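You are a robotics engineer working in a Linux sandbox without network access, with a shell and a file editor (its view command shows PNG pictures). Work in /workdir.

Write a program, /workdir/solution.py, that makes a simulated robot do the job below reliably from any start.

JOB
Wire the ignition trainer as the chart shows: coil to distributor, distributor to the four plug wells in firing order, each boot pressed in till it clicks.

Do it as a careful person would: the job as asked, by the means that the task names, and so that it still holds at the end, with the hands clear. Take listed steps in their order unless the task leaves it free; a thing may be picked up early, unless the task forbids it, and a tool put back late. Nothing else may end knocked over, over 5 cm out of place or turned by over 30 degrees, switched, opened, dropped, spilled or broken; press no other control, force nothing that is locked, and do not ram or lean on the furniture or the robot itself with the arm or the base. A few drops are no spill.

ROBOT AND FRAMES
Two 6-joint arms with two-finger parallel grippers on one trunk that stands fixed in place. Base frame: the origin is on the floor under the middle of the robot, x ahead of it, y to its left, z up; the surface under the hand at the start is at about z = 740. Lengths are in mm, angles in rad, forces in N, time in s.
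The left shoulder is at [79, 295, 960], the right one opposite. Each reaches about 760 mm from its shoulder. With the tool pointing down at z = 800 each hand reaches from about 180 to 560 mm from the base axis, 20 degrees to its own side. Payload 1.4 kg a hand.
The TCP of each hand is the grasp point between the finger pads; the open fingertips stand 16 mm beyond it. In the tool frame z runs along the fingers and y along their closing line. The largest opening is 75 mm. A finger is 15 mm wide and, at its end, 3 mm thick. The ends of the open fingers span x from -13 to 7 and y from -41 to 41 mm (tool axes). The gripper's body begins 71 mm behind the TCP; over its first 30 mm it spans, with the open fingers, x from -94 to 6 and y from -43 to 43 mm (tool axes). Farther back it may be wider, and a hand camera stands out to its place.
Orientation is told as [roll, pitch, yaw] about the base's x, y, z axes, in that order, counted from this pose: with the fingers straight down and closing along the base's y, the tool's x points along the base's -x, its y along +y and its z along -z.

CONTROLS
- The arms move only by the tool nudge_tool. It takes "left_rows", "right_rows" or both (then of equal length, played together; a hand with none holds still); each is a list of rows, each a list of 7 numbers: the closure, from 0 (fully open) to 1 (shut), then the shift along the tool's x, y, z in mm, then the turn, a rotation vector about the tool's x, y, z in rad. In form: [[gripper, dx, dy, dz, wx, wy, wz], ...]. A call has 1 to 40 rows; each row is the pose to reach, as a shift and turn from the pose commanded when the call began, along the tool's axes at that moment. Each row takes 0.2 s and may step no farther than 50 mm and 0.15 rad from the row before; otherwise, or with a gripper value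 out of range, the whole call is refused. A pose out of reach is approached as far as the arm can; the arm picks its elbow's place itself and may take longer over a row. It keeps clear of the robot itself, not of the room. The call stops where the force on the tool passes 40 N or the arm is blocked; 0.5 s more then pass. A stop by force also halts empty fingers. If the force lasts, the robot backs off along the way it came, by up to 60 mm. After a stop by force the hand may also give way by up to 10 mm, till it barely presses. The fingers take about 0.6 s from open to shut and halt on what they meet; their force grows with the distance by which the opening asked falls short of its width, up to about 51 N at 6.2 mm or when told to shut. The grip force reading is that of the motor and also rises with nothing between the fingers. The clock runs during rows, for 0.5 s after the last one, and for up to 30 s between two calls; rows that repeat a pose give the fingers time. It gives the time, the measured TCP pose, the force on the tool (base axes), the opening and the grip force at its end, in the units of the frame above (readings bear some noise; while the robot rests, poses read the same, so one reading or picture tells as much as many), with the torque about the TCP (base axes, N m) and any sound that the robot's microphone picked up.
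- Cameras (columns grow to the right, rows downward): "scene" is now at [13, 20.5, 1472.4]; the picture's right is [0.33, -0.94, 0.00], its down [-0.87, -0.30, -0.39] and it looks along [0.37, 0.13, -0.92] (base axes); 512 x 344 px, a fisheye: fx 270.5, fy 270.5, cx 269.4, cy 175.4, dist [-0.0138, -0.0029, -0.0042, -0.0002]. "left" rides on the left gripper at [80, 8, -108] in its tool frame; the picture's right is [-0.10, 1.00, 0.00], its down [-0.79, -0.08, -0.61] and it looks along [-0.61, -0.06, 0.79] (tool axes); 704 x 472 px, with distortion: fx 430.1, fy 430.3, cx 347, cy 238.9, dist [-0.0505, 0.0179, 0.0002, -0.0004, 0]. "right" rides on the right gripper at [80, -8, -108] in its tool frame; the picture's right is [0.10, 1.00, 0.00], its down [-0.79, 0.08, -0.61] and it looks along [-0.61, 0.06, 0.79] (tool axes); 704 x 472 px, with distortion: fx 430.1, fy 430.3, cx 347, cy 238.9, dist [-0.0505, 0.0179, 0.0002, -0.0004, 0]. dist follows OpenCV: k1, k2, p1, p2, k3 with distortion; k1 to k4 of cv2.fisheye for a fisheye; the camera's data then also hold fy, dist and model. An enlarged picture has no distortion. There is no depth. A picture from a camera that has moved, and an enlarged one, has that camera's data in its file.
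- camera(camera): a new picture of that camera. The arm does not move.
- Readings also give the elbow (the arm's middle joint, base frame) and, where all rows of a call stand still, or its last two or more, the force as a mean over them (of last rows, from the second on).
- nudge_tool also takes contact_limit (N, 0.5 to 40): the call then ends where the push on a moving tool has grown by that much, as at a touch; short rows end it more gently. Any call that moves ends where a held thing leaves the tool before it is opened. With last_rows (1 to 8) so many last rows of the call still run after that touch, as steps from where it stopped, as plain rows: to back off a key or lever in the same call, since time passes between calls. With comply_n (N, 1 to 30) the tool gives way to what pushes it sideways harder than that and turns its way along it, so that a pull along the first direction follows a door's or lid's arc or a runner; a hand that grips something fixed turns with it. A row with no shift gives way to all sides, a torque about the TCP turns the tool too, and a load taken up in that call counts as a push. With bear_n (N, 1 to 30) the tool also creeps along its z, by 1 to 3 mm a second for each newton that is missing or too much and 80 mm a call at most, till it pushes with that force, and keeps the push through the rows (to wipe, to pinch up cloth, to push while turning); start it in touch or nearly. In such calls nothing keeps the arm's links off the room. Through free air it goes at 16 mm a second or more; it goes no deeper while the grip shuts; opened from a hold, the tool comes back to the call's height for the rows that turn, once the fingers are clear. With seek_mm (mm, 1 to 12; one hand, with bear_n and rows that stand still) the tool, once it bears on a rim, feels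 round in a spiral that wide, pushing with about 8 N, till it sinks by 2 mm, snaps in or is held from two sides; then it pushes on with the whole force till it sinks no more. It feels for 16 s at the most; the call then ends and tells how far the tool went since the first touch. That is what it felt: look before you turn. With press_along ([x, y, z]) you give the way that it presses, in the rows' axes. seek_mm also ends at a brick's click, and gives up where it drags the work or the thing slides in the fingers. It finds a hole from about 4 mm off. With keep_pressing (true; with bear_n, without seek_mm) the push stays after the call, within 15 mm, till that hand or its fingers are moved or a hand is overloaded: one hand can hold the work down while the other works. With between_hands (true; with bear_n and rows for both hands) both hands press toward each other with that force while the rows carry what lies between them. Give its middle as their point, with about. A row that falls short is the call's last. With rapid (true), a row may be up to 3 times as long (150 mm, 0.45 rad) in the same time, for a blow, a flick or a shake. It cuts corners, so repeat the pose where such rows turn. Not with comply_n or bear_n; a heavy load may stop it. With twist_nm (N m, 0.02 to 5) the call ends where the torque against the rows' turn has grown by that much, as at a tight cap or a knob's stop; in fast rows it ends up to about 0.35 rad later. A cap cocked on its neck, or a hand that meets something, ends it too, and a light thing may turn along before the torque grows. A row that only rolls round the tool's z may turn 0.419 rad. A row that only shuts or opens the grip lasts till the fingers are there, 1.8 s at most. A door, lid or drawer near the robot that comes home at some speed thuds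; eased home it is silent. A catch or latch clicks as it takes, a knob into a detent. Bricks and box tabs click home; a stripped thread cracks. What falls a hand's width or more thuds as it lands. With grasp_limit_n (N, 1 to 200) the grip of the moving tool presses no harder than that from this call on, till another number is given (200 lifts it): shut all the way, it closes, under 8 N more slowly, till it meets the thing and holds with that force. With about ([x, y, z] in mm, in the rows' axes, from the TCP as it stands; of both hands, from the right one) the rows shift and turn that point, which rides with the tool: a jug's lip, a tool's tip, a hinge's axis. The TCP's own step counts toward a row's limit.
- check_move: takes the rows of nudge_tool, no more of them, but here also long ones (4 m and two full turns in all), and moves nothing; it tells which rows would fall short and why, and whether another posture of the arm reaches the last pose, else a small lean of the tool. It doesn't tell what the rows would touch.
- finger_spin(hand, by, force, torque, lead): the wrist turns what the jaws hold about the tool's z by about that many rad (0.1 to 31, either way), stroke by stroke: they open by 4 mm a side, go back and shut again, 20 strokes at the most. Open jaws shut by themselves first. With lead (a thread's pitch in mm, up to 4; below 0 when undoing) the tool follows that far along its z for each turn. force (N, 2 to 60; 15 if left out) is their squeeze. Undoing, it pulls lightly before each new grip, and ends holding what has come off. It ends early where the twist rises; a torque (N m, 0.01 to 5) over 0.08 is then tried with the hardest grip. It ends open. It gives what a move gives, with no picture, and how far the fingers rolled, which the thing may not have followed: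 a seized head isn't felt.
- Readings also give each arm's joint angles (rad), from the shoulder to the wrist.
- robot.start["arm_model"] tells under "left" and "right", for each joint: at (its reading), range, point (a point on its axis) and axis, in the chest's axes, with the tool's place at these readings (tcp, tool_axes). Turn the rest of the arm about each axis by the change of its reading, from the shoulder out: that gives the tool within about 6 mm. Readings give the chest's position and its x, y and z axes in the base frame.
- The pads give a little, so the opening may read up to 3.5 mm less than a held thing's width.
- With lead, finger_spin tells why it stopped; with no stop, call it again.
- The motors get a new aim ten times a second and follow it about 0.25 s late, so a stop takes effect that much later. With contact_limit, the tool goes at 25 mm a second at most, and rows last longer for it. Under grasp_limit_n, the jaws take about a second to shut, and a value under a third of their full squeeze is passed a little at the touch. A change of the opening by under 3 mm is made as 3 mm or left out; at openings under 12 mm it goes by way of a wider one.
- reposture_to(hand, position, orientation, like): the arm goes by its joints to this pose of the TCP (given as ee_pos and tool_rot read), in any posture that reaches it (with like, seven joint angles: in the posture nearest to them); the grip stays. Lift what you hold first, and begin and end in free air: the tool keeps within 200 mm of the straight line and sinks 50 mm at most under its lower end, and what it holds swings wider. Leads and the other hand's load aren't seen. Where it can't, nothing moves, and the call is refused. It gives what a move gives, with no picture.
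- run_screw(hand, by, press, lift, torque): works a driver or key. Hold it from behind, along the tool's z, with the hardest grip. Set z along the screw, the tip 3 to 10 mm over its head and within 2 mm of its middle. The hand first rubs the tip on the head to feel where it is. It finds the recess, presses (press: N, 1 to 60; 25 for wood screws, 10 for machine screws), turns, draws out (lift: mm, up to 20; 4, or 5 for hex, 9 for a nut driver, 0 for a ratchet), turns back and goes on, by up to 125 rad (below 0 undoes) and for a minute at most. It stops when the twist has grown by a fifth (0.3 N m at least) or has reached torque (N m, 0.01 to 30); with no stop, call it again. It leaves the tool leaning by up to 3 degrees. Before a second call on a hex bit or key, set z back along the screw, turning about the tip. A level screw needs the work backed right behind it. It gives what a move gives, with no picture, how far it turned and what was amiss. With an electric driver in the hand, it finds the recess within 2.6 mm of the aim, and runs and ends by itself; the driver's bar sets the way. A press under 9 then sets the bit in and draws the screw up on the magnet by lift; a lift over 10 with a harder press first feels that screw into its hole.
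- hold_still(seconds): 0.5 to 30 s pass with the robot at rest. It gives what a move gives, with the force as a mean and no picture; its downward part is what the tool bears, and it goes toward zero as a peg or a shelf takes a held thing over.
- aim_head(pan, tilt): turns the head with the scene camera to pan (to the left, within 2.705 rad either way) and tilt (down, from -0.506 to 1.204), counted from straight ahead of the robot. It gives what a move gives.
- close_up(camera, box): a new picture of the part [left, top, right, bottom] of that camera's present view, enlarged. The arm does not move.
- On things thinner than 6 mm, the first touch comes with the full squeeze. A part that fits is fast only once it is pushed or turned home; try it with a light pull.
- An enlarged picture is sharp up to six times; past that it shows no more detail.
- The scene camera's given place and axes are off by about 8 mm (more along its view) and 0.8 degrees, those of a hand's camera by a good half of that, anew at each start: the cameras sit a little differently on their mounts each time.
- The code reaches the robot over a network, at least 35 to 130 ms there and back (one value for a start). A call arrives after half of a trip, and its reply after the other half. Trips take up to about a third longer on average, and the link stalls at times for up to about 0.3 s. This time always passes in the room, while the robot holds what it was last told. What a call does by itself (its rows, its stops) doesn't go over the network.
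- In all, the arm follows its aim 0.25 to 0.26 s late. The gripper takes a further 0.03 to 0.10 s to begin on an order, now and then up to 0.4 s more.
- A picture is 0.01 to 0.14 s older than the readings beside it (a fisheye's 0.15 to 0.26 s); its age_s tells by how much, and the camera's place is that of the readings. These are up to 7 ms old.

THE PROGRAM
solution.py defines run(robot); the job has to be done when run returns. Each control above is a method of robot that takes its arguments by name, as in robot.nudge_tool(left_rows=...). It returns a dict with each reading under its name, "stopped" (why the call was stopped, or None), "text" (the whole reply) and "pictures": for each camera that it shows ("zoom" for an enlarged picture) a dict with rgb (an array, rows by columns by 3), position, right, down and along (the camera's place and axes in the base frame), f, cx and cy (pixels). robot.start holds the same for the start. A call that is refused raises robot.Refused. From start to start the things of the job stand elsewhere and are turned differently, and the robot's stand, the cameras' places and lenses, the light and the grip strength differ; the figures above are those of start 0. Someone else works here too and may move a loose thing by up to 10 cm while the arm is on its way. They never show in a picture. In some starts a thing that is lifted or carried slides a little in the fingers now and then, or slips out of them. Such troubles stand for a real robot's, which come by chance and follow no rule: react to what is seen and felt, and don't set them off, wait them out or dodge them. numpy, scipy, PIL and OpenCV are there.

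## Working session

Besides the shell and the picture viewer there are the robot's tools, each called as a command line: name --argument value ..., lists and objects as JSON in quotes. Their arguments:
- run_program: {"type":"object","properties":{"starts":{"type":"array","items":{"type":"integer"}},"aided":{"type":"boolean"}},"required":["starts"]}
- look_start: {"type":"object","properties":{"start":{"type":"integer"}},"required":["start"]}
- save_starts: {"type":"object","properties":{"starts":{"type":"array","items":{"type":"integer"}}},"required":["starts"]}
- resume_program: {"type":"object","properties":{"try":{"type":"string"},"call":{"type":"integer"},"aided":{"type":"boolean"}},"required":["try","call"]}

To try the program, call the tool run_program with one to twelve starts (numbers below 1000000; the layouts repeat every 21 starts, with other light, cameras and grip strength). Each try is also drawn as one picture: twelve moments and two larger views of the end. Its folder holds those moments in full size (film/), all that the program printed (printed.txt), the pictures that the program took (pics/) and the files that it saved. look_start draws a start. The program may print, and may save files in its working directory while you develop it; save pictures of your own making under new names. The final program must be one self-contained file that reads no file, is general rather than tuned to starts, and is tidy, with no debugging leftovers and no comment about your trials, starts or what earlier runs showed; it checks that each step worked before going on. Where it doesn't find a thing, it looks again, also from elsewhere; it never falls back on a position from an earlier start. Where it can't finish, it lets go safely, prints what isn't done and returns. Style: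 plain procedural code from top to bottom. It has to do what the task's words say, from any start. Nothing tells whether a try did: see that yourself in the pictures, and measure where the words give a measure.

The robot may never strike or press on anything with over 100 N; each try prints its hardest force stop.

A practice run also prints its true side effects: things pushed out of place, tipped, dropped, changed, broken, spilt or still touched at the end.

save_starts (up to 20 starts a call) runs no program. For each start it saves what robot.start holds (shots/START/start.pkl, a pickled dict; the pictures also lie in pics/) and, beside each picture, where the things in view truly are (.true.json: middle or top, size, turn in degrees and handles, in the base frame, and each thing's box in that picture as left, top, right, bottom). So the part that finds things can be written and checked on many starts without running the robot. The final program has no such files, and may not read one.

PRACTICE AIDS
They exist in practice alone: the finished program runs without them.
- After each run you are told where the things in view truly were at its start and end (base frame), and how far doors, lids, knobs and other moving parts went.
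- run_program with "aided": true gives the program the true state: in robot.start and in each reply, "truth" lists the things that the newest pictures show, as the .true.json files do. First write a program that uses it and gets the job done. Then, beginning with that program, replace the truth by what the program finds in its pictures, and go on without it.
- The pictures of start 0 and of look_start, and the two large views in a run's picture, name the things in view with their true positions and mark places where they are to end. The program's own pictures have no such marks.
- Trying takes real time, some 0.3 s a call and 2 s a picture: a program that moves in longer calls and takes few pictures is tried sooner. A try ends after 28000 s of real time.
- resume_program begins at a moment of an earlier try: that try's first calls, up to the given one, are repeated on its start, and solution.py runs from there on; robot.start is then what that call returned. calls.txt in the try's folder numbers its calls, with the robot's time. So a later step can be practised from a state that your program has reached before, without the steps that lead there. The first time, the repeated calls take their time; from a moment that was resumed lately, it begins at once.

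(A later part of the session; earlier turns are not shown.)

```bash
cd /workdir && cat parts/60_take* 
```

```text
# ---------------------------------------------------------------- taking a boot

# The angle between the fingers and a boot. Its tip then is in the hand camera's view, and its cord
# passes the fingers' slides.
GRIP_SLANT, HANGING_SLANT = 1.07, 1.17
GRIP_BACK = {"short": 30.0, "long": 39.0, "cord": 110.0}  # from the tip to where the fingers hold
GRIP_DEPTH = 9.0  # of the boot's axis beyond the TCP
STAND_OFF = 65.0


def grip_pose(boot, approach, slant, by_cord=False):
    """The tool's pose on a boot or its cord, for one or many directions (square to the boot) from which it comes.

    With a slant below zero the hand is turned round, its camera on the side of the cord."""
    z = np.cos(slant) * boot.axis + abs(np.sin(slant)) * approach
    x = np.sin(slant) * boot.axis - np.sign(slant) * np.cos(slant) * approach
    back, depth = (GRIP_BACK["cord"], 4.0) if by_cord else (GRIP_BACK[boot.kind], GRIP_DEPTH)
    return boot.tip - back * boot.axis - depth * z, np.stack([x, np.cross(z, x), z], -1)


def in_fingers(boot, p, R):
    """The boot in the frame of a tool that shuts on it at this pose."""
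    return new_boot(boot.kind, boot.colour, (boot.tip - p) @ R * (1, 0, 1), unit(boot.axis @ R * (1, 0, 1)))


def plan_grip(job, hand, boot, liked, slants):
    """The cost, approach and slant of the best way to take a boot, near the approach that is liked."""
    swings, plans = np.linspace(-np.pi, np.pi, 36, endpoint=False), []
    approaches = about(boot.axis, swings) @ across(liked, boot.axis)
    for slant in slants:
        p, R = grip_pose(boot, approaches, slant)
        q, room = reach(job, hand, p - np.array([0, 0.5, 1])[:, None, None] * STAND_OFF * R[..., 2], R[None])
        table, other = room_around(job, hand, q, 31)
        cords = room_around(job, hand, q, 31, wide=True)[1].min(0)
        room, table, other = room.min(0), table.min(0), other.min(0)
        costs = (np.abs(swings) + 2 * abs(slant - slants[0]) + 8 * np.clip(0.15 - room, 0, 1)
                 + 0.4 * np.clip(1 - table, 0, 99) + 0.1 * np.clip(15 - other, 0, 99)
                 + 0.5 * np.clip(7 - other, 0, 99) + 0.05 * np.clip(5 - cords, 0, 99))
        costs[(room < 0.03) | (table < -11) | (other < -2)] = np.inf
        plans.append((costs.min(), approaches[costs.argmin()], slant))
    return min(plans, key=lambda plan: plan[0])


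def boot_picture(job, hand):
    return tinted(hand_camera(hand, hand_picture(job, hand), job.arms[hand].errors))


def close_on(job, hand, boot, approach, slant, deeper=0.0, by_cord=False):
    """Go in from the stand-off and shut the fingers on the boot, or on the cord behind it."""
    p, R = grip_pose(boot, across(approach, boot.axis), slant, by_cord)
    least, most = (2, 9) if by_cord else (7.5, 19)
    settle(job, hand, p - 26 * R[:, 2], R, 1.5, 2)
    glide(job, hand, p + deeper * R[:, 2], R, 5, free=False)
    at, axes = tool_pose(job, hand)
    log("at grip", (at - p) @ R, turn_of(R.T @ axes))
    set_fingers(job, hand, 0)
    log("opening", opening_of(job, hand), job.reply[hand + "_finger_force"])
    if not least < opening_of(job, hand) < most:
        set_fingers(job, hand, opening_of(job, hand) + 30)
        glide(job, hand, p - STAND_OFF * R[:, 2], R)
        raise Trouble(f"the {hand} hand has missed a boot")
    arm = job.arms[hand]
    arm.held, arm.least_opening, arm.failures = in_fingers(boot, at, axes), least, 0


def measure_held(job, hand, pictures, afresh):
    """Measure how the boot lies in the hand: afresh, or where it can have moved by little."""
    arm = job.arms[hand]
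    cams = [placed(picture, *mount(hand, arm.errors)) for picture in pictures]
    spread = np.array([6, 1.5, 7, 0.15, 0.05, 0.08] if afresh else [1.5, 0.7, 1.5, 0.05, 0.03, 0.02])
    held = fit_held(cams, arm.held, np.clip(1 - opening_of(job, hand) / 16, 0, 1), spread)
    log("held", hand, held.merit, held.tip, np.degrees(np.arctan2(held.axis[0], held.axis[2])), held.axis[1], held.narrowed, opening_of(job, hand), keep=(cams[0], held) if afresh else None)
    if held.merit < 0.4:
        raise Trouble(f"the boot is not seen in the {hand} hand")
    arm.held = held


def held_pictures(job, hand, whole):
    """An enlarged picture of the held boot's tip, after a whole one if that is asked for."""
    held = job.arms[hand].held
    pictures = [hand_picture(job, hand)] if whole else []
    return pictures + [hand_picture(job, hand, held.tip + (16 - BOOTS[held.kind][0]) * held.axis)]


def without_boot(job, hand, picture):
    """The picture with what the held boot hides left out."""
    held, cam = job.arms[hand].held, placed(picture, *mount(hand, job.arms[hand].errors))
    nose, radius, length = BOOTS[held.kind]
    outward = np.cross(held.axis, Y)
    parts = [np.vstack([arc(held.tip - back * held.axis, r, ANY, RING, Y, outward)[:, 0] for back in ends])
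             for r, ends in ((radius, (0, nose)), (BOOT_RADIUS, (nose, length)))]
    return dict(picture, hidden=picture["hidden"] | blotted(cam, parts, 7))


def well_held(job, hand):
    """Measure the held boot, and tell whether it lies in the fingers so that it can be plugged in."""
    try:
        measure_held(job, hand, held_pictures(job, hand, True), afresh=True)
    except Trouble:
        return False
    held = job.arms[hand].held
    grip = held.tip[0] / held.axis[0]
    depth, behind = held.tip[2] - grip * held.axis[2], grip - GRIP_BACK[held.kind]
    log("grip", hand, depth, behind)
    return -12 < depth < 19 and -8 < behind < 15 and 0.8 < np.arccos(held.axis[2]) < 1.3


def take_lying(job, hand, boot, approach, slant):
    p, R = grip_pose(boot, approach, slant)
    set_fingers(job, hand, 31)
    travel(job, hand, p - STAND_OFF * R[:, 2], R)
    cam = boot_picture(job, hand)
    seen = fit_boot([cam], boot, np.array([6, 6, 4, 0.07, 0.07, 0.08]))
    log("lying", hand, seen.merit, seen.tip - boot.tip, seen.axis, boot.axis, keep=(cam, seen))
    if seen.merit < 0.4:
        raise Trouble("a boot is no longer where it was")
    # Where the arm cannot quite turn to the boot as it is seen now, the fingers turn the boot as they shut.
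    back = GRIP_BACK[boot.kind]
    for share in (1, 0.5, 0):
        axis = unit(share * seen.axis + (1 - share) * boot.axis)
        aimed = new_boot(boot.kind, boot.colour, seen.tip + back * (axis - seen.axis), axis)
        p, R = grip_pose(aimed, across(approach, axis), slant)
        if straight(job, hand, p, R)[1] > 0.015:
            break
    else:
        raise Trouble("a boot lies just out of reach")
    close_on(job, hand, aimed, approach, slant)
    at, axes = tool_pose(job, hand)
    glide(job, hand, at + 50 * UP, axes)


# ---------------------------------------------------------------- holding a lead up

HOIST_PITCH = 0.45  # by which the held boot points down
# How the free boot hangs then. For a cord's length: how far its back is beside and below the held
# boot's back, and how it leans.
HANGING = np.array([(240, 190, 127, 0.5), (280, 187, 186, 0.3), (370, 175, 286, 0.12), (490, 155, 419, 0.03),
                    (590, 140, 520, 0.0)])


def held_boot(job, hand):
    """The boot that a hand holds, in the world."""
    (p, R), held = tool_pose(job, hand), job.arms[hand].held
    return new_boot(held.kind, held.colour, p + R @ held.tip, R @ held.axis)


def holding_axes(held, axis, approach):
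    """The tool's axes at which the held boot has this axis, the fingers coming along approach."""
    inward = across(UP, held.axis)
    return (np.stack(np.broadcast_arrays(axis, approach, np.cross(axis, approach)), -1)
            @ np.array([held.axis, inward, np.cross(held.axis, inward)]))


def plan_hoist(job, hand, place, side):
    """The best way to hold the lead so that the back of its free boot hangs at the place, the hand to this side.

    Gives the cost, the tool's pose and that boot's axis."""
    arm, swings, plans = job.arms[hand], np.arange(-2.4, 2.5, 0.15), []
    aside, below, lean = (np.interp(LEADS[arm.lead][0], HANGING[:, 0], column) for column in HANGING.T[1:])
    for bearing in np.arange(0.3, 2.6, 0.2):
        outward = heading(side * bearing)
        axis = np.cos(HOIST_PITCH) * outward - np.sin(HOIST_PITCH) * UP
        R = holding_axes(arm.held, axis, about(axis, swings) @ across(-UP, axis))
        p = place + aside * outward + below * UP - R @ arm.held.back
        q, room = reach(job, hand, p, R)
        costs = (2 * abs(bearing - 1.45) + 0.3 * np.abs(swings) + 6 * np.clip(0.25 - room, 0, 9) + 20 * (room < 0.04)
                 + 0.03 * np.clip(40 - np.minimum(*room_around(job, hand, q, wide=True)), 0, 999))
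        plans.append((costs.min(), p[costs.argmin()], R[costs.argmin()], -np.sin(lean) * outward - np.cos(lean) * UP))
    return min(plans, key=lambda plan: plan[0])


def hoist(job, hand, places, side):
    """Hold the lead up with its free boot at the first of the places that suits the arm. Gives that boot's axis."""
    plans = [plan_hoist(job, hand, np.array(place), side) for place in places]
    _, p, R, axis = plans[np.argmin([plan[0] + 0.6 * rank for rank, plan in enumerate(plans)])]
    log("hoist", _, p, axis, R[:, 2], reach(job, hand, p, R)[1])
    haul(job, hand, p, R, 24)
    return axis


def spot_boot(job, hand, expected, spread):
    """The loose boot in the hand's view that is most like the expected one, within about spread (mm) of it."""
    cam, dice = boot_picture(job, hand), np.random.default_rng(0)
    depth = (expected.back - cam["position"]) @ cam["along"]
    pixels = cord_ends(cam, expected.colour, int(9 * cam["f"] / depth), 3)
    pixels = pixels[size(pixels - project(cam, expected.back)) < 1.2 * spread * cam["f"] / depth]
    for socket, up in itertools.product(job.seated, range(0, 55, 9)):
        pixels = pixels[size(np.cross(ray(cam, pixels), mouth_of(job, socket) + up * UP - cam["position"])) > 13]
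    if not len(pixels):
        return None
    sights = ray(cam, pixels[dice.integers(len(pixels), size=30000)])
    ranges = size(expected.back - cam["position"]) + spread * dice.uniform(-1, 1, (len(sights), 1))
    axes = unit(expected.axis + 0.25 * dice.standard_normal(sights.shape))
    tips = cam["position"] + ranges * sights + BOOTS[expected.kind][2] * axes
    best = boot_merit([cam], new_boot(expected.kind, expected.colour, tips, axes)).argmax()
    sideways = across(axes[best], sights[best])
    axis = unit(sideways + sights[best] * (expected.axis @ sights[best]) / size(np.cross(expected.axis, sights[best])))
    boot = fit_boot([cam], new_boot(expected.kind, expected.colour, tips[best], axis), np.r_[[8.0] * 3, [0.1] * 3])
    log("spot", boot.merit, boot.back - expected.back, boot.axis, keep=(cam, boot))
    return boot if boot.merit > 0.45 else None


def look_at(job, hand, point, azimuth, distance):
    """Bring the hand to where its camera sees the point from the side, from near this azimuth."""
    options = [(abs(swing) + abs(tilt - 0.95), tool_axes(azimuth + swing, tilt))
               for swing in np.arange(-0.6, 0.61, 0.15) for tilt in (0.5, 0.75, 0.95)]
    costs, R = (np.array(part) for part in zip(*options))
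    p = point - R @ (mount(hand, job.arms[hand].errors)[0] + distance * unit([-0.45, 0, 0.89]))
    q, room = reach(job, hand, p, R)
    costs += 10 * np.clip(0.12 - room, 0, 9) + 0.05 * np.clip(30 - np.minimum(*room_around(job, hand, q)), 0, 999)
    travel(job, hand, p[costs.argmin()], R[costs.argmin()])


def take_hanging(job, hand, boot, by_cord=False):
    """Take a boot that hangs in the air, coming along the table's edge with nothing dark behind it."""
    cost, approach, slant = plan_grip(job, hand, boot, heading(-1.6 * SIDE[hand]), (HANGING_SLANT,))
    if not np.isfinite(cost):
        raise Trouble("a hanging boot is out of reach")
    p, R = grip_pose(boot, approach, slant)
    travel(job, hand, p - STAND_OFF * R[:, 2], R)
    sightings = []
    for tolerance in np.linspace(2.3, 4.5, 12):
        seen = spot_boot(job, hand, boot, 45)
        if not seen:
            raise Trouble("a hanging boot was lost from view")
        sightings.append(seen)
        tips = np.array([each.tip for each in sightings[-3:]])
        swing = size(tips - tips.mean(0)).max()
        log("hanging", swing, job.reply["time"])
        if swing > tolerance:
            sightings = []
        elif len(sightings) == 3:
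            break
        job.reply = ask(job, job.robot.hold_still, seconds=0.5 if sightings else min(1 + swing, 12))
    else:
        raise Trouble("a hanging boot does not come to rest")
    boot = new_boot(boot.kind, boot.colour, tips.mean(0), unit(sum(each.axis for each in sightings)))
    log("final", boot.back, boot.axis)
    close_on(job, hand, boot, approach, slant + 0.1 * by_cord, -3, by_cord)


def let_go(job, hand, distance=STAND_OFF, opening=30):
    job.arms[hand].held = None
    set_fingers(job, hand, opening)
    p, R = tool_pose(job, hand)
    glide(job, hand, p - distance * R[:, 2], R)


RUN_IN = 70.0  # by which a lead is dragged straight as it is laid down


def owner_of(lead, boot, hand):
    """The hand that is to plug in a boot of this lead; this hand, if either will do."""
    return hand if boot.kind == boot_for(sockets_of(lead)[hand])[0] else OTHER[hand]


def plan_laying(job, hand, held, lead):
    """The best way to lay a lead out straight in front of the trainer, clear of those that are wired before it.

    Gives the cost, the tool's pose as it lets go, and the direction from there to the free end."""
    length, owner, order = LEADS[lead][0], owner_of(lead, held, hand), leads_left(job)
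    s = SIDE[owner]
    x, y, angle = np.array(list(itertools.product(range(-210, -100, 15), range(-510, 340, 30),
                                                  np.linspace(-0.24, 0.24, 9)))).T
    backs = to_world(job.site, np.c_[x, y, 0 * x + TABLE + BOOT_RADIUS + 5])
    angle = angle + job.site.yaw + s * np.pi / 2
    lines = backs[:, None] - heading(angle)[:, None] * np.linspace(-60, length + 60 + RUN_IN, 24)[:, None]
    outside = np.maximum(np.abs(to_trainer(job.site, lines)[..., :2] - (-150, -125)) - (45, 505), 0)
    costs = (0.15 * size(outside).max(1) + np.abs(lines[:, 12, 1]) / 300 + np.abs(x + 150) * length / 25000
             + 0.03 * np.clip(-390 - s * lines[:, -1, 1], 0, 999))
    for other, way in job.lying.items():
        if other != lead and other in order:
            weight = 12 if other == order[0] else 4 if order.index(other) < order.index(lead) else 1.5
            costs += weight * np.clip((38 - cKDTree(way.places).query(lines)[0].min(1)) / 22, 0, 1)
    k, bend, swing = np.array(list(itertools.product(range(len(x)), np.arange(0, 1.7, 0.4), (-0.4, 0, 0.4)))).T
    k = k.astype(int)
    axes = heading(angle[k] + s * bend)
    boots = new_boot(held.kind, held.colour, backs[k] + BOOTS[held.kind][2] * axes, axes)
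    R = holding_axes(held, axes, np.sin(swing)[:, None] * np.cross(UP, axes) - np.cos(swing)[:, None] * UP)
    p = boots.tip - R @ held.tip
    (q, room), (_, grip_room) = reach(job, hand, p, R), reach(job, owner, *grip_pose(boots, -UP, GRIP_SLANT))
    costs = (costs[k] + 5 * bend + 2 * np.abs(swing) + 30 * np.clip(0.2 - np.minimum(room, grip_room), 0, 9)
             + 30 * (room < 0.06) + 0.15 * np.clip(-215 - to_trainer(job.site, boots.tip)[:, 0], 0, 999))
    best = np.argsort(costs)[:300]
    table, other = room_around(job, hand, q[best], 30)
    costs = costs[best] + 0.2 * np.clip(15 - other, 0, 99) + 0.4 * np.clip(-table, 0, 99)
    best = best[costs.argmin()]
    return costs.min(), p[best], R[best], -heading(angle[k[best]])


def lay_down(job, hand):
    """Let the held lead's free end down on the table, drag it straight and let go of it."""
    held, lead = job.arms[hand].held, job.arms[hand].lead
    s = SIDE[owner_of(lead, held, hand)]
    _, p, R, way = plan_laying(job, hand, held, lead)
    x, y = (p + R @ held.back + (LEADS[lead][0] + RUN_IN) * way)[:2]
    log("lay", _, to_trainer(job.site, p + R @ held.back), way, R @ held.axis, R[:, 2])
    hoist(job, hand, [(x, s * (max(s * y, -330) + nearer), 820) for nearer in (0, 30, 90, 160, 240)], s)
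    at, axes = tool_pose(job, hand)
    haul(job, hand, at - 50 * UP, axes, 16)
    haul(job, hand, p + 25 * UP, R, 16)
    glide(job, hand, p, R, 5, free=False)
    let_go(job, hand)
    job.lying[lead] = SimpleNamespace(places=p + np.arange(-40, LEADS[lead][0] + 80, 10)[:, None] * way)
```

```bash
cd /workdir && cat parts/80_job*; cat parts/50_setup*
```

```text
# ---------------------------------------------------------------- the job

def sockets_of(lead):
    return dict(zip(SIDE, LEADS[lead][1:]))


def leads_left(job):
    return [lead for lead in LEADS if not job.seated.issuperset(LEADS[lead][1:])]


def clutter(view, boot):
    """How much lies over a boot or where the fingers come down beside it, from 0 to about 1."""
    def share(names, alongs, asides):
        along, aside = np.array(list(itertools.product(alongs, asides)), float).T[:, :, None]
        pixels = project(view, grip + along * boot.axis + aside * unit(np.cross(UP, boot.axis)))
        return np.max([sample(view[name], pixels[None]) for name in names], 0).mean()

    grip = boot.tip - GRIP_BACK[boot.kind] * boot.axis
    return (2 * share(("red", "blue", "rubber"), np.arange(-16, 13, 2), (-20, -17, -14, 14, 17, 20))
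            + 2 * share(("red", "blue"), np.arange(-10, 26, 2), (-6, 0, 6)))


def pick_up(job, lead, view, boots, to_wire):
    """Take from the table the end of the lead that is surest and lies freest, to wire it or to move it.

    Where no grip will do for wiring, it is taken so that it can be laid down for a better one.
    Gives the hand and the boot."""
    options, fit_slants = [], (GRIP_SLANT, GRIP_SLANT + 0.1, GRIP_SLANT - 0.07)
    for boot, hand, slants in itertools.product([boot for boot in boots if boot.odds[lead] > 0.15],
                                                [hand for hand in SIDE if not job.arms[hand].held],
                                                (fit_slants, (np.pi / 2,), (-np.pi / 2, -1.3, -1.1))):
        cost, *grip = plan_grip(job, hand, boot, -UP, slants)
        if np.isfinite(cost):
            sound = (to_wire and owner_of(lead, boot, hand) == hand and slants is fit_slants
                     and (lead, hand) != (PASSED_ON, "left"))
            if not sound:
                cost += 7 + (slants[0] < 0) + plan_laying(job, hand, in_fingers(boot, *grip_pose(boot, *grip)), lead)[0]
            if lead in job.lying and len(job.lying[lead].dips):
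                cost -= size(boot.tip - job.lying[lead].dips).min() / 60
            # A grip on the table is the truer one, and the towers leave less room than the wells.
            cost += (6 * clutter(view, boot) - 10 * np.log(boot.odds[lead]) - 4 * np.log(boot.merit) + (hand == "right")
                     + 3 * sum(size(place - boot.tip) < 12 for place in job.tried))
            log("option", hand, boot.kind, boot.tip, grip[1], cost, boot.odds[lead], boot.merit, clutter(view, boot))
            options.append((cost, hand, boot, grip, sound))
    if not options:
        look_anew(job)
        raise Trouble(f"no end of {lead} was found within reach")
    _, hand, boot, grip, sound = min(options, key=lambda option: option[0])
    vars(job.arms[hand]).update(lead=lead, odds=boot.odds[lead], sound=sound)
    job.tried.append(boot.tip)
    take_lying(job, hand, boot, *grip)
    job.lying.pop(lead, None)
    return hand, boot


def take_first_end(job, lead):
    """Pick the lead up, unless another, which lies on it or near its sockets, has to be laid aside first.

    Of two leads that are twisted together, each hand takes one, at opposite ends."""
    view, boots = survey(job)
    mouths = np.array([mouth_of(job, socket) for socket in LEADS[lead][1:]])
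    blocking = [other for other, way in job.lying.items()
                if np.any((way.places[:, 2] > 770) & (size(way.places - mouths[:, None]) < 90))]
    top, *twisted = uppermost(job.lying, (blocking + [lead])[0]) if job.laid < MOST_LAID else [lead]
    hand, first = pick_up(job, top, view, boots, top == lead)
    for other in twisted:
        ends = [boot for boot in boots if boot.odds[other] * first.odds[top] > 0.8 and size(boot.tip - first.tip) > 300]
        try:
            if ends:
                pick_up(job, other, view, ends, other == lead)
        except Trouble:
            job.laid += 1
            let_go(job, hand)
            raise


def lay_aside(job, hand):
    """Lay down the lead in this hand; if the other hand holds a second one, first draw the two apart."""
    job.laid += 1
    if job.arms[OTHER[hand]].held:
        for each in (OTHER[hand], hand):
            hoist(job, each, [(job.site.origin[0] - 170, SIDE[each] * y, 880) for y in (400, 340, 280)], SIDE[each])
    else:
        park(job, OTHER[hand])
    lay_down(job, hand)


def take_other_end(job, lead, holder):
    """Hold the lead up by one end, and take the end that hangs down with the free hand."""
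    hand, place = OTHER[holder], np.array([0.5 * job.site.origin[0] + 85, 0, 870])
    set_fingers(job, hand, 65)
    park(job, hand)
    axis = hoist(job, holder, [place], SIDE[holder])
    if not well_held(job, holder):
        job.arms[holder].sound = False
        raise Trouble(f"the {holder} hand holds its boot badly")
    kind, colour = boot_for(sockets_of(lead)[hand])
    # How low the end hangs tells the leads apart; that of a lead which is known may hang higher, as a bent cord's does.
    highest = 130 if job.arms[holder].odds > 0.9 else 50
    for wait, aside, distance, spread in ((5, 0, 260, 80), (3, 35, 300, 130), (3, -35, 300, 130)):
        look_at(job, hand, place + 25 * axis + aside * X, SIDE[holder] * 1.65, distance)
        job.reply = ask(job, job.robot.hold_still, seconds=wait)
        boot = spot_boot(job, hand, new_boot(kind, colour, place + BOOTS[kind][2] * axis, axis), spread)
        if boot and -50 < boot.back[2] - place[2] < highest:
            break
    else:
        alike = [other for other in leads_left(job) if boot_for(LEADS[other][1])[1] == colour]
        job.arms[holder].lead, job.arms[holder].sound = max(alike, key=LEADS.get), False
        raise Trouble(f"no boot hangs where the free end of {lead} should")
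    vars(job.arms[hand]).update(lead=lead, odds=1.0, sound=True)
    take_hanging(job, hand, boot, by_cord=lead == PASSED_ON)
    if lead != PASSED_ON and not well_held(job, hand):
        let_go(job, hand)
        raise Trouble(f"the {hand} hand has taken its boot badly")


def pass_on(job):
    """Let the right hand take the boot that the left one holds by its cord."""
    set_fingers(job, "right", 45)
    carry(job, {"left": ready_pose(job, "left", LEADS[PASSED_ON][1])})
    take_hanging(job, "right", held_boot(job, "left"))
    log(keep=scene_picture(job, mouth_of(job, "well 1") + 60 * UP, 110))
    if opening_of(job, "right") > 11.8 or not well_held(job, "right"):
        let_go(job, "right")
        raise Trouble("the right hand has taken the boot badly from the left one")
    let_go(job, "left")
    park(job, "left")


def wire(job, sockets):
    """Bring the held ends before their sockets, plug in the first of them and let go of it."""
    poses = {hand: ready_pose(job, hand, socket) for hand, socket in sockets.items()}
    carry(job, poses)
    hand, socket = next(iter(sockets.items()))
    if job.arms[hand].failures > 1 or not well_held(job, hand):
        carry(job, {holder: (p - 40 * X - 50 * UP, R) for holder, (p, R) in poses.items()})
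        let_go(job, hand)
        raise Trouble(f"the {hand} hand has to take its boot anew")
    checkpoint(job, "front" + socket.replace(" ", ""))
    plug(job, hand, socket)
    job.laid = 0
    log(keep=scene_picture(job, mouth_of(job, "well 1") + 60 * UP, 110))
    let_go(job, hand, 40, 23)
    withdraw(job, hand)


def unplug(job, lead, socket):
    """Take a seated boot out again, to lift the lead whose other end has been lost."""
    hand = "left" if socket == LEADS[lead][1] and lead != PASSED_ON else "right"
    (kind, colour), way = boot_for(socket), way_into(job, socket)
    boot = new_boot(kind, colour, mouth_of(job, socket) - BOOTS[kind][0] * UP, -UP)
    p, R = grip_pose(boot, way, HANGING_SLANT)
    check_sockets(job)
    if socket not in job.seated:
        return
    set_fingers(job, hand, 26)
    before = p - 40 * R[:, 2] + np.linspace(1, 0, 5)[:, None] * entry_of(job, socket, 30)
    travel(job, hand, before[np.minimum(reach(job, hand, before, R[None])[1], 0.08).argmax()], R)
    job.arms[hand].socket = socket
    glide(job, hand, p - 40 * R[:, 2], R)
    close_on(job, hand, boot, way, HANGING_SLANT)
    vars(job.arms[hand]).update(lead=lead, odds=1.0, sound=socket == sockets_of(lead)[hand])
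    try:
        pull_out(job, hand, socket)
    except Trouble:
        let_go(job, hand, 40, 23)
        raise


def advance(job):
    """Take the next step, by what the hands hold and what is plugged in."""
    holders = [hand for hand in SIDE if job.arms[hand].held]
    lead = ([job.arms[hand].lead for hand in holders if job.arms[hand].sound] + leads_left(job))[0]
    sockets = sockets_of(lead)
    empty = [socket for socket in (sockets["right"], sockets["left"]) if socket not in job.seated]
    aside = [hand for hand in holders if not job.arms[hand].sound]
    log("STEP", lead, holders, job.reply["time"])
    if not holders and len(empty) == 2:
        checkpoint(job, "begin" + lead[-1] + str(_N[0]))
        take_first_end(job, lead)
    elif not holders:
        unplug(job, lead, *job.seated.intersection(sockets.values()))
    elif aside:
        lay_aside(job, max(aside, key=lambda hand: job.arms[hand].lead != lead))
    elif len(holders) < len(empty):
        take_other_end(job, lead, holders[0])
    elif len(holders) == 2 and len(empty) == 2:
        wire(job, dict(zip(("right", "left"), empty)))
    elif lead == PASSED_ON and "left" in holders:
        pass_on(job)
    else:
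        wire(job, {holders[0]: empty[0]})


def prepare(job):
    """Find the trainer, and calibrate the arms on it."""
    for hand in SIDE:
        park(job, hand)
    look_anew(job)
    for hand in SIDE:
        if not job.arms[hand].calibration:
            calibrate(job, hand)
            park(job, hand)
    checkpoint(job, "cal")


def free_fingers(job, hand):
    """Open a hand that has lost its boot and draw it back, since it may have shut on the cord."""
    arm = job.arms[hand]
    if arm.closure == 1 and not arm.held:
        let_go(job, hand, 40, 23 if arm.socket else 40)


def next_step(job):
    """Prepare if need be and go on with the wiring; after the last boot, look at them all."""
    if not all(arm.calibration for arm in job.arms.values()):
        prepare(job)
    for hand in SIDE:
        free_fingers(job, hand)
        withdraw(job, hand)
    if "pop" in job.heard:
        check_sockets(job)
    advance(job)
    if not leads_left(job):
        clear_hands(job)
        check_sockets(job)


def attempt(job, step, *arguments):
    """Take a step and tell whether it has worked. A fit to a picture that degenerates raises a ValueError.

    If the robot's body was in the way, the next attempt gives it a wider berth."""
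    job.cramped = False
    try:
        step(job, *arguments)
    except (Trouble, ValueError, job.robot.Refused) as trouble:
        print(f"Setback: {trouble}.")
        job.berth = job.berth + 7 if job.cramped else 0.0
        log("TROUBLE", trouble, keep=scene_picture(job))
        if isinstance(trouble, ValueError): log(__import__("traceback").format_exc()[-900:])  # dev
        return False
    job.berth = 0.0
    return True


def put_down(job, hand):
    """Bring what the hand holds to the table, unless the other hand holds it too."""
    arm, other = job.arms[hand], job.arms[OTHER[hand]]
    withdraw(job, hand)
    if job.seated.intersection(LEADS[arm.lead][1:]):
        p, R = tool_pose(job, hand)
        travel(job, hand, np.array([job.site.origin[0] - 170, p[1], TABLE + 70]), R)
    elif not (other.held and other.lead == arm.lead):
        lay_down(job, hand)


def clear_hands(job):
    """Empty the hands, the lower one first, and take them out of the way."""
    for hand in sorted(SIDE, key=lambda hand: tool_pose(job, hand)[0][2]):
        for step in (put_down, let_go):
            if job.arms[hand].held:
                attempt(job, step, hand)
        attempt(job, free_fingers, hand)
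        if job.arms[hand].socket:
            attempt(job, withdraw, hand)
        attempt(job, park, hand)


def do_job(job):
    effort = dict.fromkeys(LEADS, 0)
    while leads_left(job) and max(effort.values()) < PATIENCE:
        lead = leads_left(job)[0]
        effort[lead] += 1 if attempt(job, next_step) else 5
    clear_hands(job)
    if job.site: log("END", job.reply["time"], job.heard, keep=[scene_picture(job, to_world(job.site, (0, y, 840))) for y in (30, -160, -350)])  # dev
    print(f"Not done: {', '.join(leads_left(job))}." if leads_left(job) else "All five leads are plugged in.")


# ---------------------------------------------------------------- getting to know the place

HEAD_POSES = ((0, 1.1), (0.2, 1.0), (-0.2, 1.15))


def look_anew(job):
    """Turn the head to its next pose, and find the trainer in its view. Once found, the trainer fixes the world."""
    for _ in HEAD_POSES:
        pan, tilt = next(job.head_poses)
        job.reply = ask(job, job.robot.aim_head, pan=pan, tilt=tilt)
        send(job, {"left": np.array([job.arms["left"].aim])})
        whole = scene_picture(job)
        rough = np.r_[job.site.origin[:2], job.site.yaw] if job.site else spot_trainer(whole)
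        cams = [scene_picture(job, to_world(site_at(rough), (0, y, 800))) for y in (30, -160, -350)]
        values, fit = fit_trainer(cams, rough, job.seated, known=bool(job.site))
        log("trainer", values, fit, keep=cams)
        if fit > 0.4:
            job.site, job.scene_error = job.site or site_at(values), job.scene_error + values[3:]
            return
    raise Trouble("the trainer was not found")


# Views for each arm's calibration: the point looked at (trainer's frame), the tool's azimuth
# and tilt, and the distance.
CALIBRATION_VIEWS = {
    "left": (((0, -30, 800), -0.3, 0.3, 340), ((0, 20, 820), 0.5, 0.7, 260), ((0, 20, 820), -1.2, 0.5, 250),
             ((0, -20, 830), -0.7, 0.85, 240), ((-20, 60, 790), 1.3, 0.15, 270)),
    "right": (((0, -300, 790), 0.2, 0.3, 340), ((0, -370, 790), -0.5, 0.6, 250), ((0, -330, 790), 1.3, 0.4, 260),
              ((0, -60, 810), 0.8, 0.8, 250), ((-20, -380, 780), -1.3, 0.15, 270)),
}


def calibrate(job, hand):
    """Tie the arm's readings to the world by looking at the trainer from several postures."""
    arm, good, mounted = job.arms[hand], 0, False
    for point, azimuth, tilt, distance in CALIBRATION_VIEWS[hand]:
        R = tool_axes(azimuth + job.site.yaw, tilt)
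        places = (to_world(job.site, point) - R @ mount(hand, arm.errors)[0]
                  - np.arange(distance, distance + 200, 20)[:, None] * (R @ unit([-0.38, 0, 0.92])))
        q, room = reach(job, hand, places, R[None])
        usable = (room > 0.08) & (np.minimum(*room_around(job, hand, q)) > 45)
        if not usable.any():
            log("no view", hand, point)
            continue
        try:
            travel(job, hand, places[usable.argmax()], R)
        except Trouble:
            continue
        picture = hand_picture(job, hand)
        if not mounted:
            errors, cov, fit = find_mount(hand, picture, opening_of(job, hand), arm.errors, arm.cov)
            mounted = fit > 0.75
            log("mount", hand, errors[13:16], fit)
            if not mounted:
                continue
            arm.errors, arm.cov = errors, cov
            picture = hand_picture(job, hand)
        _, errors, cov, fit = learn_from(hand, [picture], partial(trainer_outline, job.site), arm.errors, arm.cov)
        log("view", hand, fit, _["position"] - hand_camera(hand, picture, arm.errors)["position"], keep=_)
        if fit > 0.45:
            arm.errors, arm.cov, good = errors, cov, good + 1
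    if good < 2:
        raise Trouble(f"the {hand} arm could not be calibrated")
    arm.calibration = arm.errors.copy(), arm.cov.copy()


def new_job(robot):
    """What is known of the robot, the trainer and the leads."""
    return SimpleNamespace(robot=robot, reply=robot.start, arms={hand: new_arm(robot.start, hand) for hand in SIDE},
                           head_poses=itertools.cycle(HEAD_POSES), scene=None, scene_error=np.zeros(6), site=None,
                           lying={}, tried=[], laid=0, cramped=False, berth=0.0, heard=set(), seated=set())
```

```bash
cd /workdir && ls runs/061_start1001 runs/061_start1001/film; ls runs/061_start1001/pics | wc -l; wc -l runs/061_start1001/calls.txt; head -c 2500 runs/061_start1001/calls.txt; cat runs/061_start1006/printed.txt
```

```text
runs/061_start1001:
calls.txt
film
film.png
pics
printed.txt
solution.py

runs/061_start1001/film:
00_0s.png
01_46s.png
02_111s.png
03_162s.png
04_233s.png
05_365s.png
06_501s.png
07_735s.png
08_859s.png
09_1017s.png
10_1271s.png
11_1468s.png
476
739 runs/061_start1001/calls.txt
1 4.7 s nudge_tool
2 8.4 s nudge_tool
3 9.7 s aim_head
4 10.5 s nudge_tool
5 10.5 s camera
6 11.8 s close_up
7 11.9 s close_up
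8 12.0 s close_up
9 18.1 s nudge_tool
10 18.1 s camera
11 18.4 s camera
12 22.2 s nudge_tool
13 22.3 s camera
14 28.3 s nudge_tool
15 28.4 s camera
16 32.0 s nudge_tool
17 32.0 s camera
18 38.2 s nudge_tool
19 42.6 s nudge_tool
20 42.7 s camera
21 42.9 s camera
22 46.5 s nudge_tool
23 46.6 s camera
24 53.2 s nudge_tool
25 53.3 s camera
26 57.1 s nudge_tool
27 57.2 s camera
28 64.1 s nudge_tool
29 64.2 s camera
30 68.8 s nudge_tool
31 68.9 s camera
32 69.0 s close_up
33 69.1 s close_up
34 69.2 s close_up
35 69.3 s close_up
36 74.2 s nudge_tool
37 79.8 s nudge_tool
38 79.9 s camera
39 82.2 s nudge_tool
40 83.6 s nudge_tool
41 86.0 s nudge_tool
42 87.6 s nudge_tool
43 89.4 s nudge_tool
44 91.0 s nudge_tool
45 99.7 s nudge_tool
46 102.1 s nudge_tool
47 102.2 s camera
48 102.2 s close_up
49 110.7 s nudge_tool
50 116.2 s hold_still
51 116.4 s camera
52 119.6 s nudge_tool
53 119.7 s camera
54 121.1 s hold_still
55 121.1 s camera
56 122.5 s hold_still
57 122.6 s camera
58 127.3 s hold_still
59 127.4 s camera
60 128.7 s hold_still
61 128.8 s camera
62 130.2 s hold_still
63 130.2 s camera
64 132.5 s nudge_tool
65 133.9 s nudge_tool
66 136.1 s nudge_tool
67 137.9 s nudge_tool
68 137.9 s camera
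69 138.0 s close_up
70 144.1 s nudge_tool
71 144.2 s camera
72 144.3 s close_up
73 147.9 s nudge_tool
74 149.3 s nudge_tool
75 150.8 s nudge_tool
76 150.9 s camera
77 151.0 s close_up
78 154.1 s nudge_tool
79 154.2 s camera
80 154.2 s close_up
81 156.7 s nudge_tool
82 158.1 s nudge_tool
83 159.5 s nudge_tool
84 160.9 s nudge_tool
85 162.2 s nudge_tool
86 162.3 s close_up
87 164.0 s nudge_tool
88 165.4 s nudge_tool
89 165.5 s close_up
90 167.2 s nudge_tool
91 168.6 s nudge_tool
92 170.2 s nudge_tool
93 170.3 s close_up
94 176.0 s nudge_tool
95 178.0 s nudge_tool
96 180.0 s nudge_tool
97 181.4 s nudge_tool
98 182.8 s nudge_tool
99 184.4 s nudge_tool
100 186.4 s nudge_tool
101 186.5 s camera
102 186.6 s close_up
103 189.8 s nudge_tool
104 191.2 s nudge_tool
105 192.6 s nudge_tool
106 192.7 s camera
107 192.8 s close_up
108 195.7 s nudge_tool
109 195.7 s camera
110 195.8 s close_up
111 198.3 s nudge_tool
112 199.7 s nudge_tool
113 199.8 s close_up
114 201.7 s nudge_tool
115 203.7 s nudge_tool
116 205.0 s nudge_tool
117 206.5 s nudge_tool
118 207.9 s nudge_tool
119 208.0 s close_up
120 209.9 s nudge_tool
121 211.9 s nudge_tool
122 213.7 s nudge_tool
123 213.Setback: a boot has slipped out of the right hand.
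Setback: the left arm was stopped on its way.
Setback: a boot has slipped out of the right hand.
Setback: the left hand has missed a boot.
Setback: the left arm was stopped on its way.
Setback: a boot has slipped out of the right hand.
Setback: the left hand has missed a boot.
Setback: the left hand has missed a boot.
Setback: a boot has slipped out of the left hand.
Setback: the left hand has missed a boot.
Setback: the left hand has missed a boot.
Setback: the left hand has missed a boot.
Setback: a hanging boot does not come to rest.
Setback: the left hand has missed a boot.
Setback: the left hand has missed a boot.
Setback: the left hand has missed a boot.
Setback: the left hand has missed a boot.
Setback: the left hand has missed a boot.
Not done: lead 2.
```

View /workdir/runs/061_start1001/film.png

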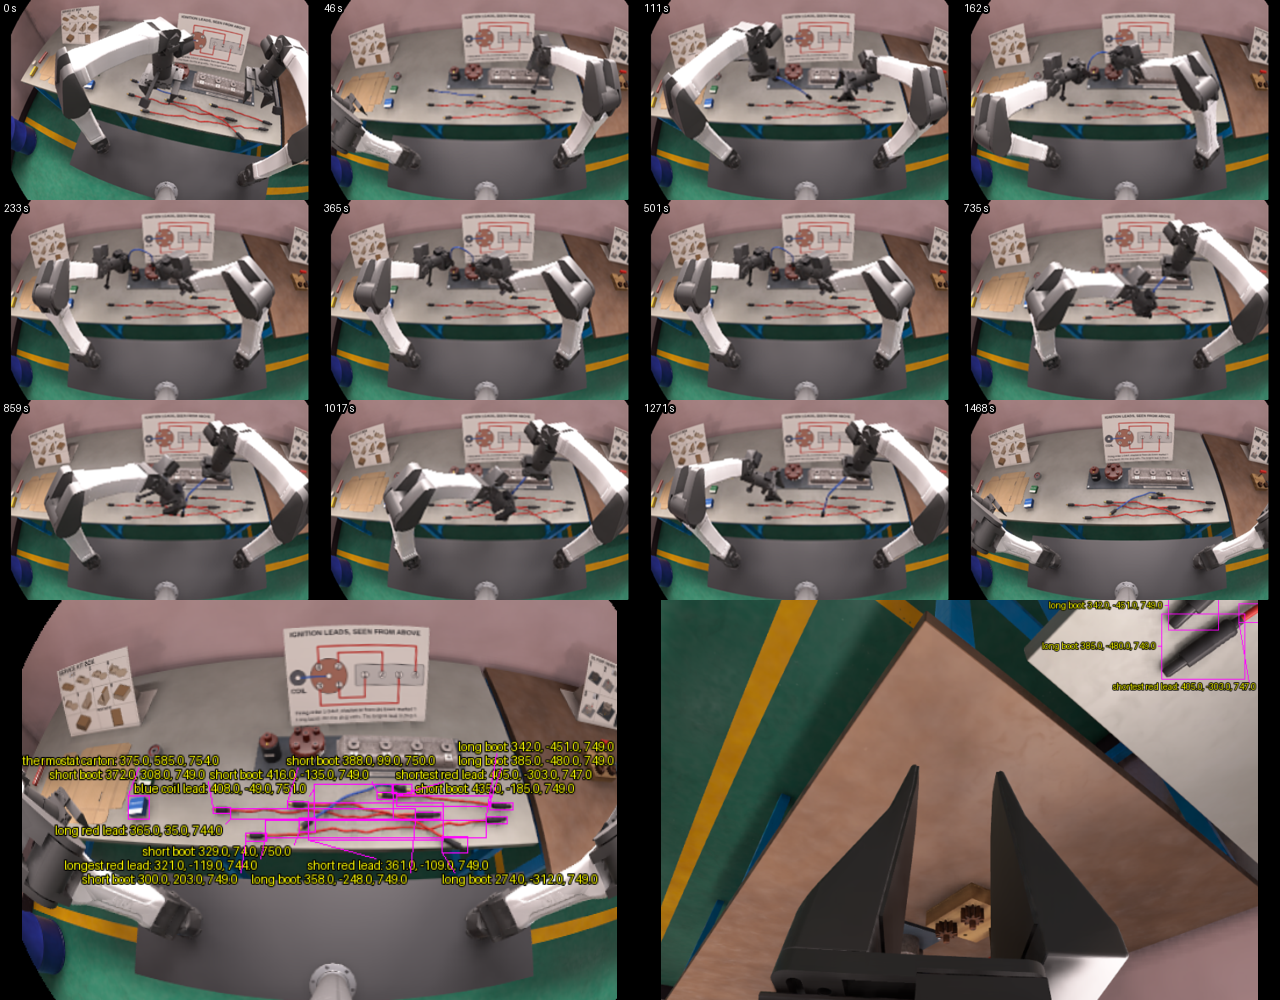

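run_program --starts '[1001,1006]'

```text
start 1001: the program ran to its end; ended at 1727 s after 838 calls; force stops 0; side effects: none; picture: runs/062_start1001/film.png
truly, at the start (base frame, mm): blue coil lead middle [442.0, 176.0, 745.0]; short boot middle [462.0, 322.0, 749.0], turned -7.0 degrees; short boot middle [422.0, 29.0, 749.0], turned 172.0 degrees; shortest red lead middle [405.0, -303.0, 747.0]; short boot middle [416.0, -135.0, 749.0], turned -5.0 degrees; long boot middle [385.0, -480.0, 749.0], turned 176.0 degrees; short red lead middle [360.0, -109.0, 750.0]; short boot middle [388.0, 99.0, 749.0], turned -2.0 degrees; long boot middle [274.0, -311.0, 749.0], turned 152.0 degrees; long red lead middle [365.0, 35.0, 744.0]; short boot middle [372.0, 308.0, 749.0], turned 0.0 degrees; long boot middle [358.0, -248.0, 749.0], turned 178.0 degrees; longest red lead middle [321.0, -119.0, 744.0]; short boot middle [300.0, 203.0, 749.0], turned 172.0 degrees; long boot middle [342.0, -451.0, 749.0], turned 4.0 degrees
truly, at the end (base frame, mm): blue coil lead middle [415.0, -47.0, 750.0]; short boot middle [436.0, -182.0, 749.0], turned 161.0 degrees; short boot middle [331.0, 70.0, 749.0], turned 52.0 degrees; shortest red lead middle [405.0, -303.0, 747.0]; short boot middle [416.0, -135.0, 749.0], turned -5.0 degrees; long boot middle [385.0, -480.0, 749.0], turned 176.0 degrees; short red lead middle [361.0, -109.0, 749.0]; short boot middle [388.0, 99.0, 750.0], turned 0.0 degrees; long boot middle [274.0, -311.0, 749.0], turned 152.0 degrees; long red lead middle [365.0, 35.0, 744.0]; short boot middle [372.0, 308.0, 749.0], turned 2.0 degrees; long boot middle [358.0, -248.0, 749.0], turned 178.0 degrees; longest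 red lead middle [321.0, -119.0, 744.0]; short boot middle [300.0, 203.0, 749.0], turned 171.0 degrees; long boot middle [342.0, -451.0, 749.0], turned 6.0 degrees; thermostat carton middle [375.0, 585.0, 754.0], turned -84.0 degrees
Setback: a boot does not go into coil.
Setback: a boot does not go into coil.
Setback: the left hand has to take its boot anew.
Setback: the left hand has missed a boot.
Setback: the left hand has missed a boot.
Setback: the left hand has missed a boot.
Setback: a hanging boot does not come to rest.
Setback: the left hand has missed a boot.
Setback: the left hand has missed a boot.
Setback: the left hand has missed a boot.
Setback: the left hand has missed a boot.
Setback: the left hand has missed a boot.
Setback: a hanging boot does not come to rest.
Setback: the left hand has missed a boot.
Setback: the left hand has missed a boot.
Setback: the left hand has missed a boot.
Setback: a hanging boot does not come to rest.
Setback: the left hand has missed a boot.
Setback: a hanging boot does not come to rest.
Setback: the left hand has missed a boot.
Not done: coil lead, lead 1, lead 3, lead 4, lead 2.

start 1006: the program ran to its end; ended at 1018 s after 577 calls; force stops 0; side effects: none; picture: runs/062_start1006/film.png
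truly, at the start (base frame, mm): blue coil lead middle [406.0, 299.0, 745.0]; short boot middle [435.0, 444.0, 749.0], turned -11.0 degrees; short boot middle [376.0, 155.0, 749.0], turned 168.0 degrees; shortest red lead middle [369.0, -198.0, 746.0]; short boot middle [383.0, -31.0, 749.0], turned 174.0 degrees; long boot middle [366.0, -376.0, 749.0], turned -2.0 degrees; short red lead middle [363.0, 29.0, 751.0]; short boot middle [349.0, 239.0, 749.0], turned 179.0 degrees; long boot middle [423.0, -184.0, 755.0], turned 13.0 degrees; long red lead middle [306.0, 2.0, 744.0]; short boot middle [290.0, 273.0, 749.0], turned 13.0 degrees; long boot middle [263.0, -274.0, 749.0], turned -19.0 degrees; longest red lead middle [262.0, 88.0, 744.0]; short boot middle [274.0, 410.0, 749.0], turned 60.0 degrees; long boot middle [249.0, -245.0, 749.0], turned 177.0 degrees
truly, at the end (base frame, mm): blue coil lead middle [504.0, 226.0, 934.0]; short boot middle [495.0, 173.0, 857.0], turned 30.0 degrees; short boot middle [495.0, 277.0, 851.0], turned 135.0 degrees; shortest red lead middle [492.0, 103.0, 923.0]; short boot middle [470.0, 149.0, 843.0], turned -2.0 degrees; long boot middle [495.0, 47.0, 812.0], turned -130.0 degrees; short red lead middle [498.0, 47.0, 938.0]; short boot middle [520.0, 148.0, 843.0], turned 25.0 degrees; long boot middle [495.0, -41.0, 812.0], turned -150.0 degrees; long red lead middle [493.0, 29.0, 953.0]; short boot middle [470.0, 198.0, 843.0], turned -21.0 degrees; long boot middle [495.0, -128.0, 812.0], turned 115.0 degrees; longest red lead middle [481.0, -3.0, 957.0]; short boot middle [519.0, 198.0, 843.0], turned -53.0 degrees; long boot middle [495.0, -217.0, 812.0], turned 104.0 degrees; thermostat carton middle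 [325.0, 685.0, 754.0], turned -84.0 degrees
All five leads are plugged in.
```

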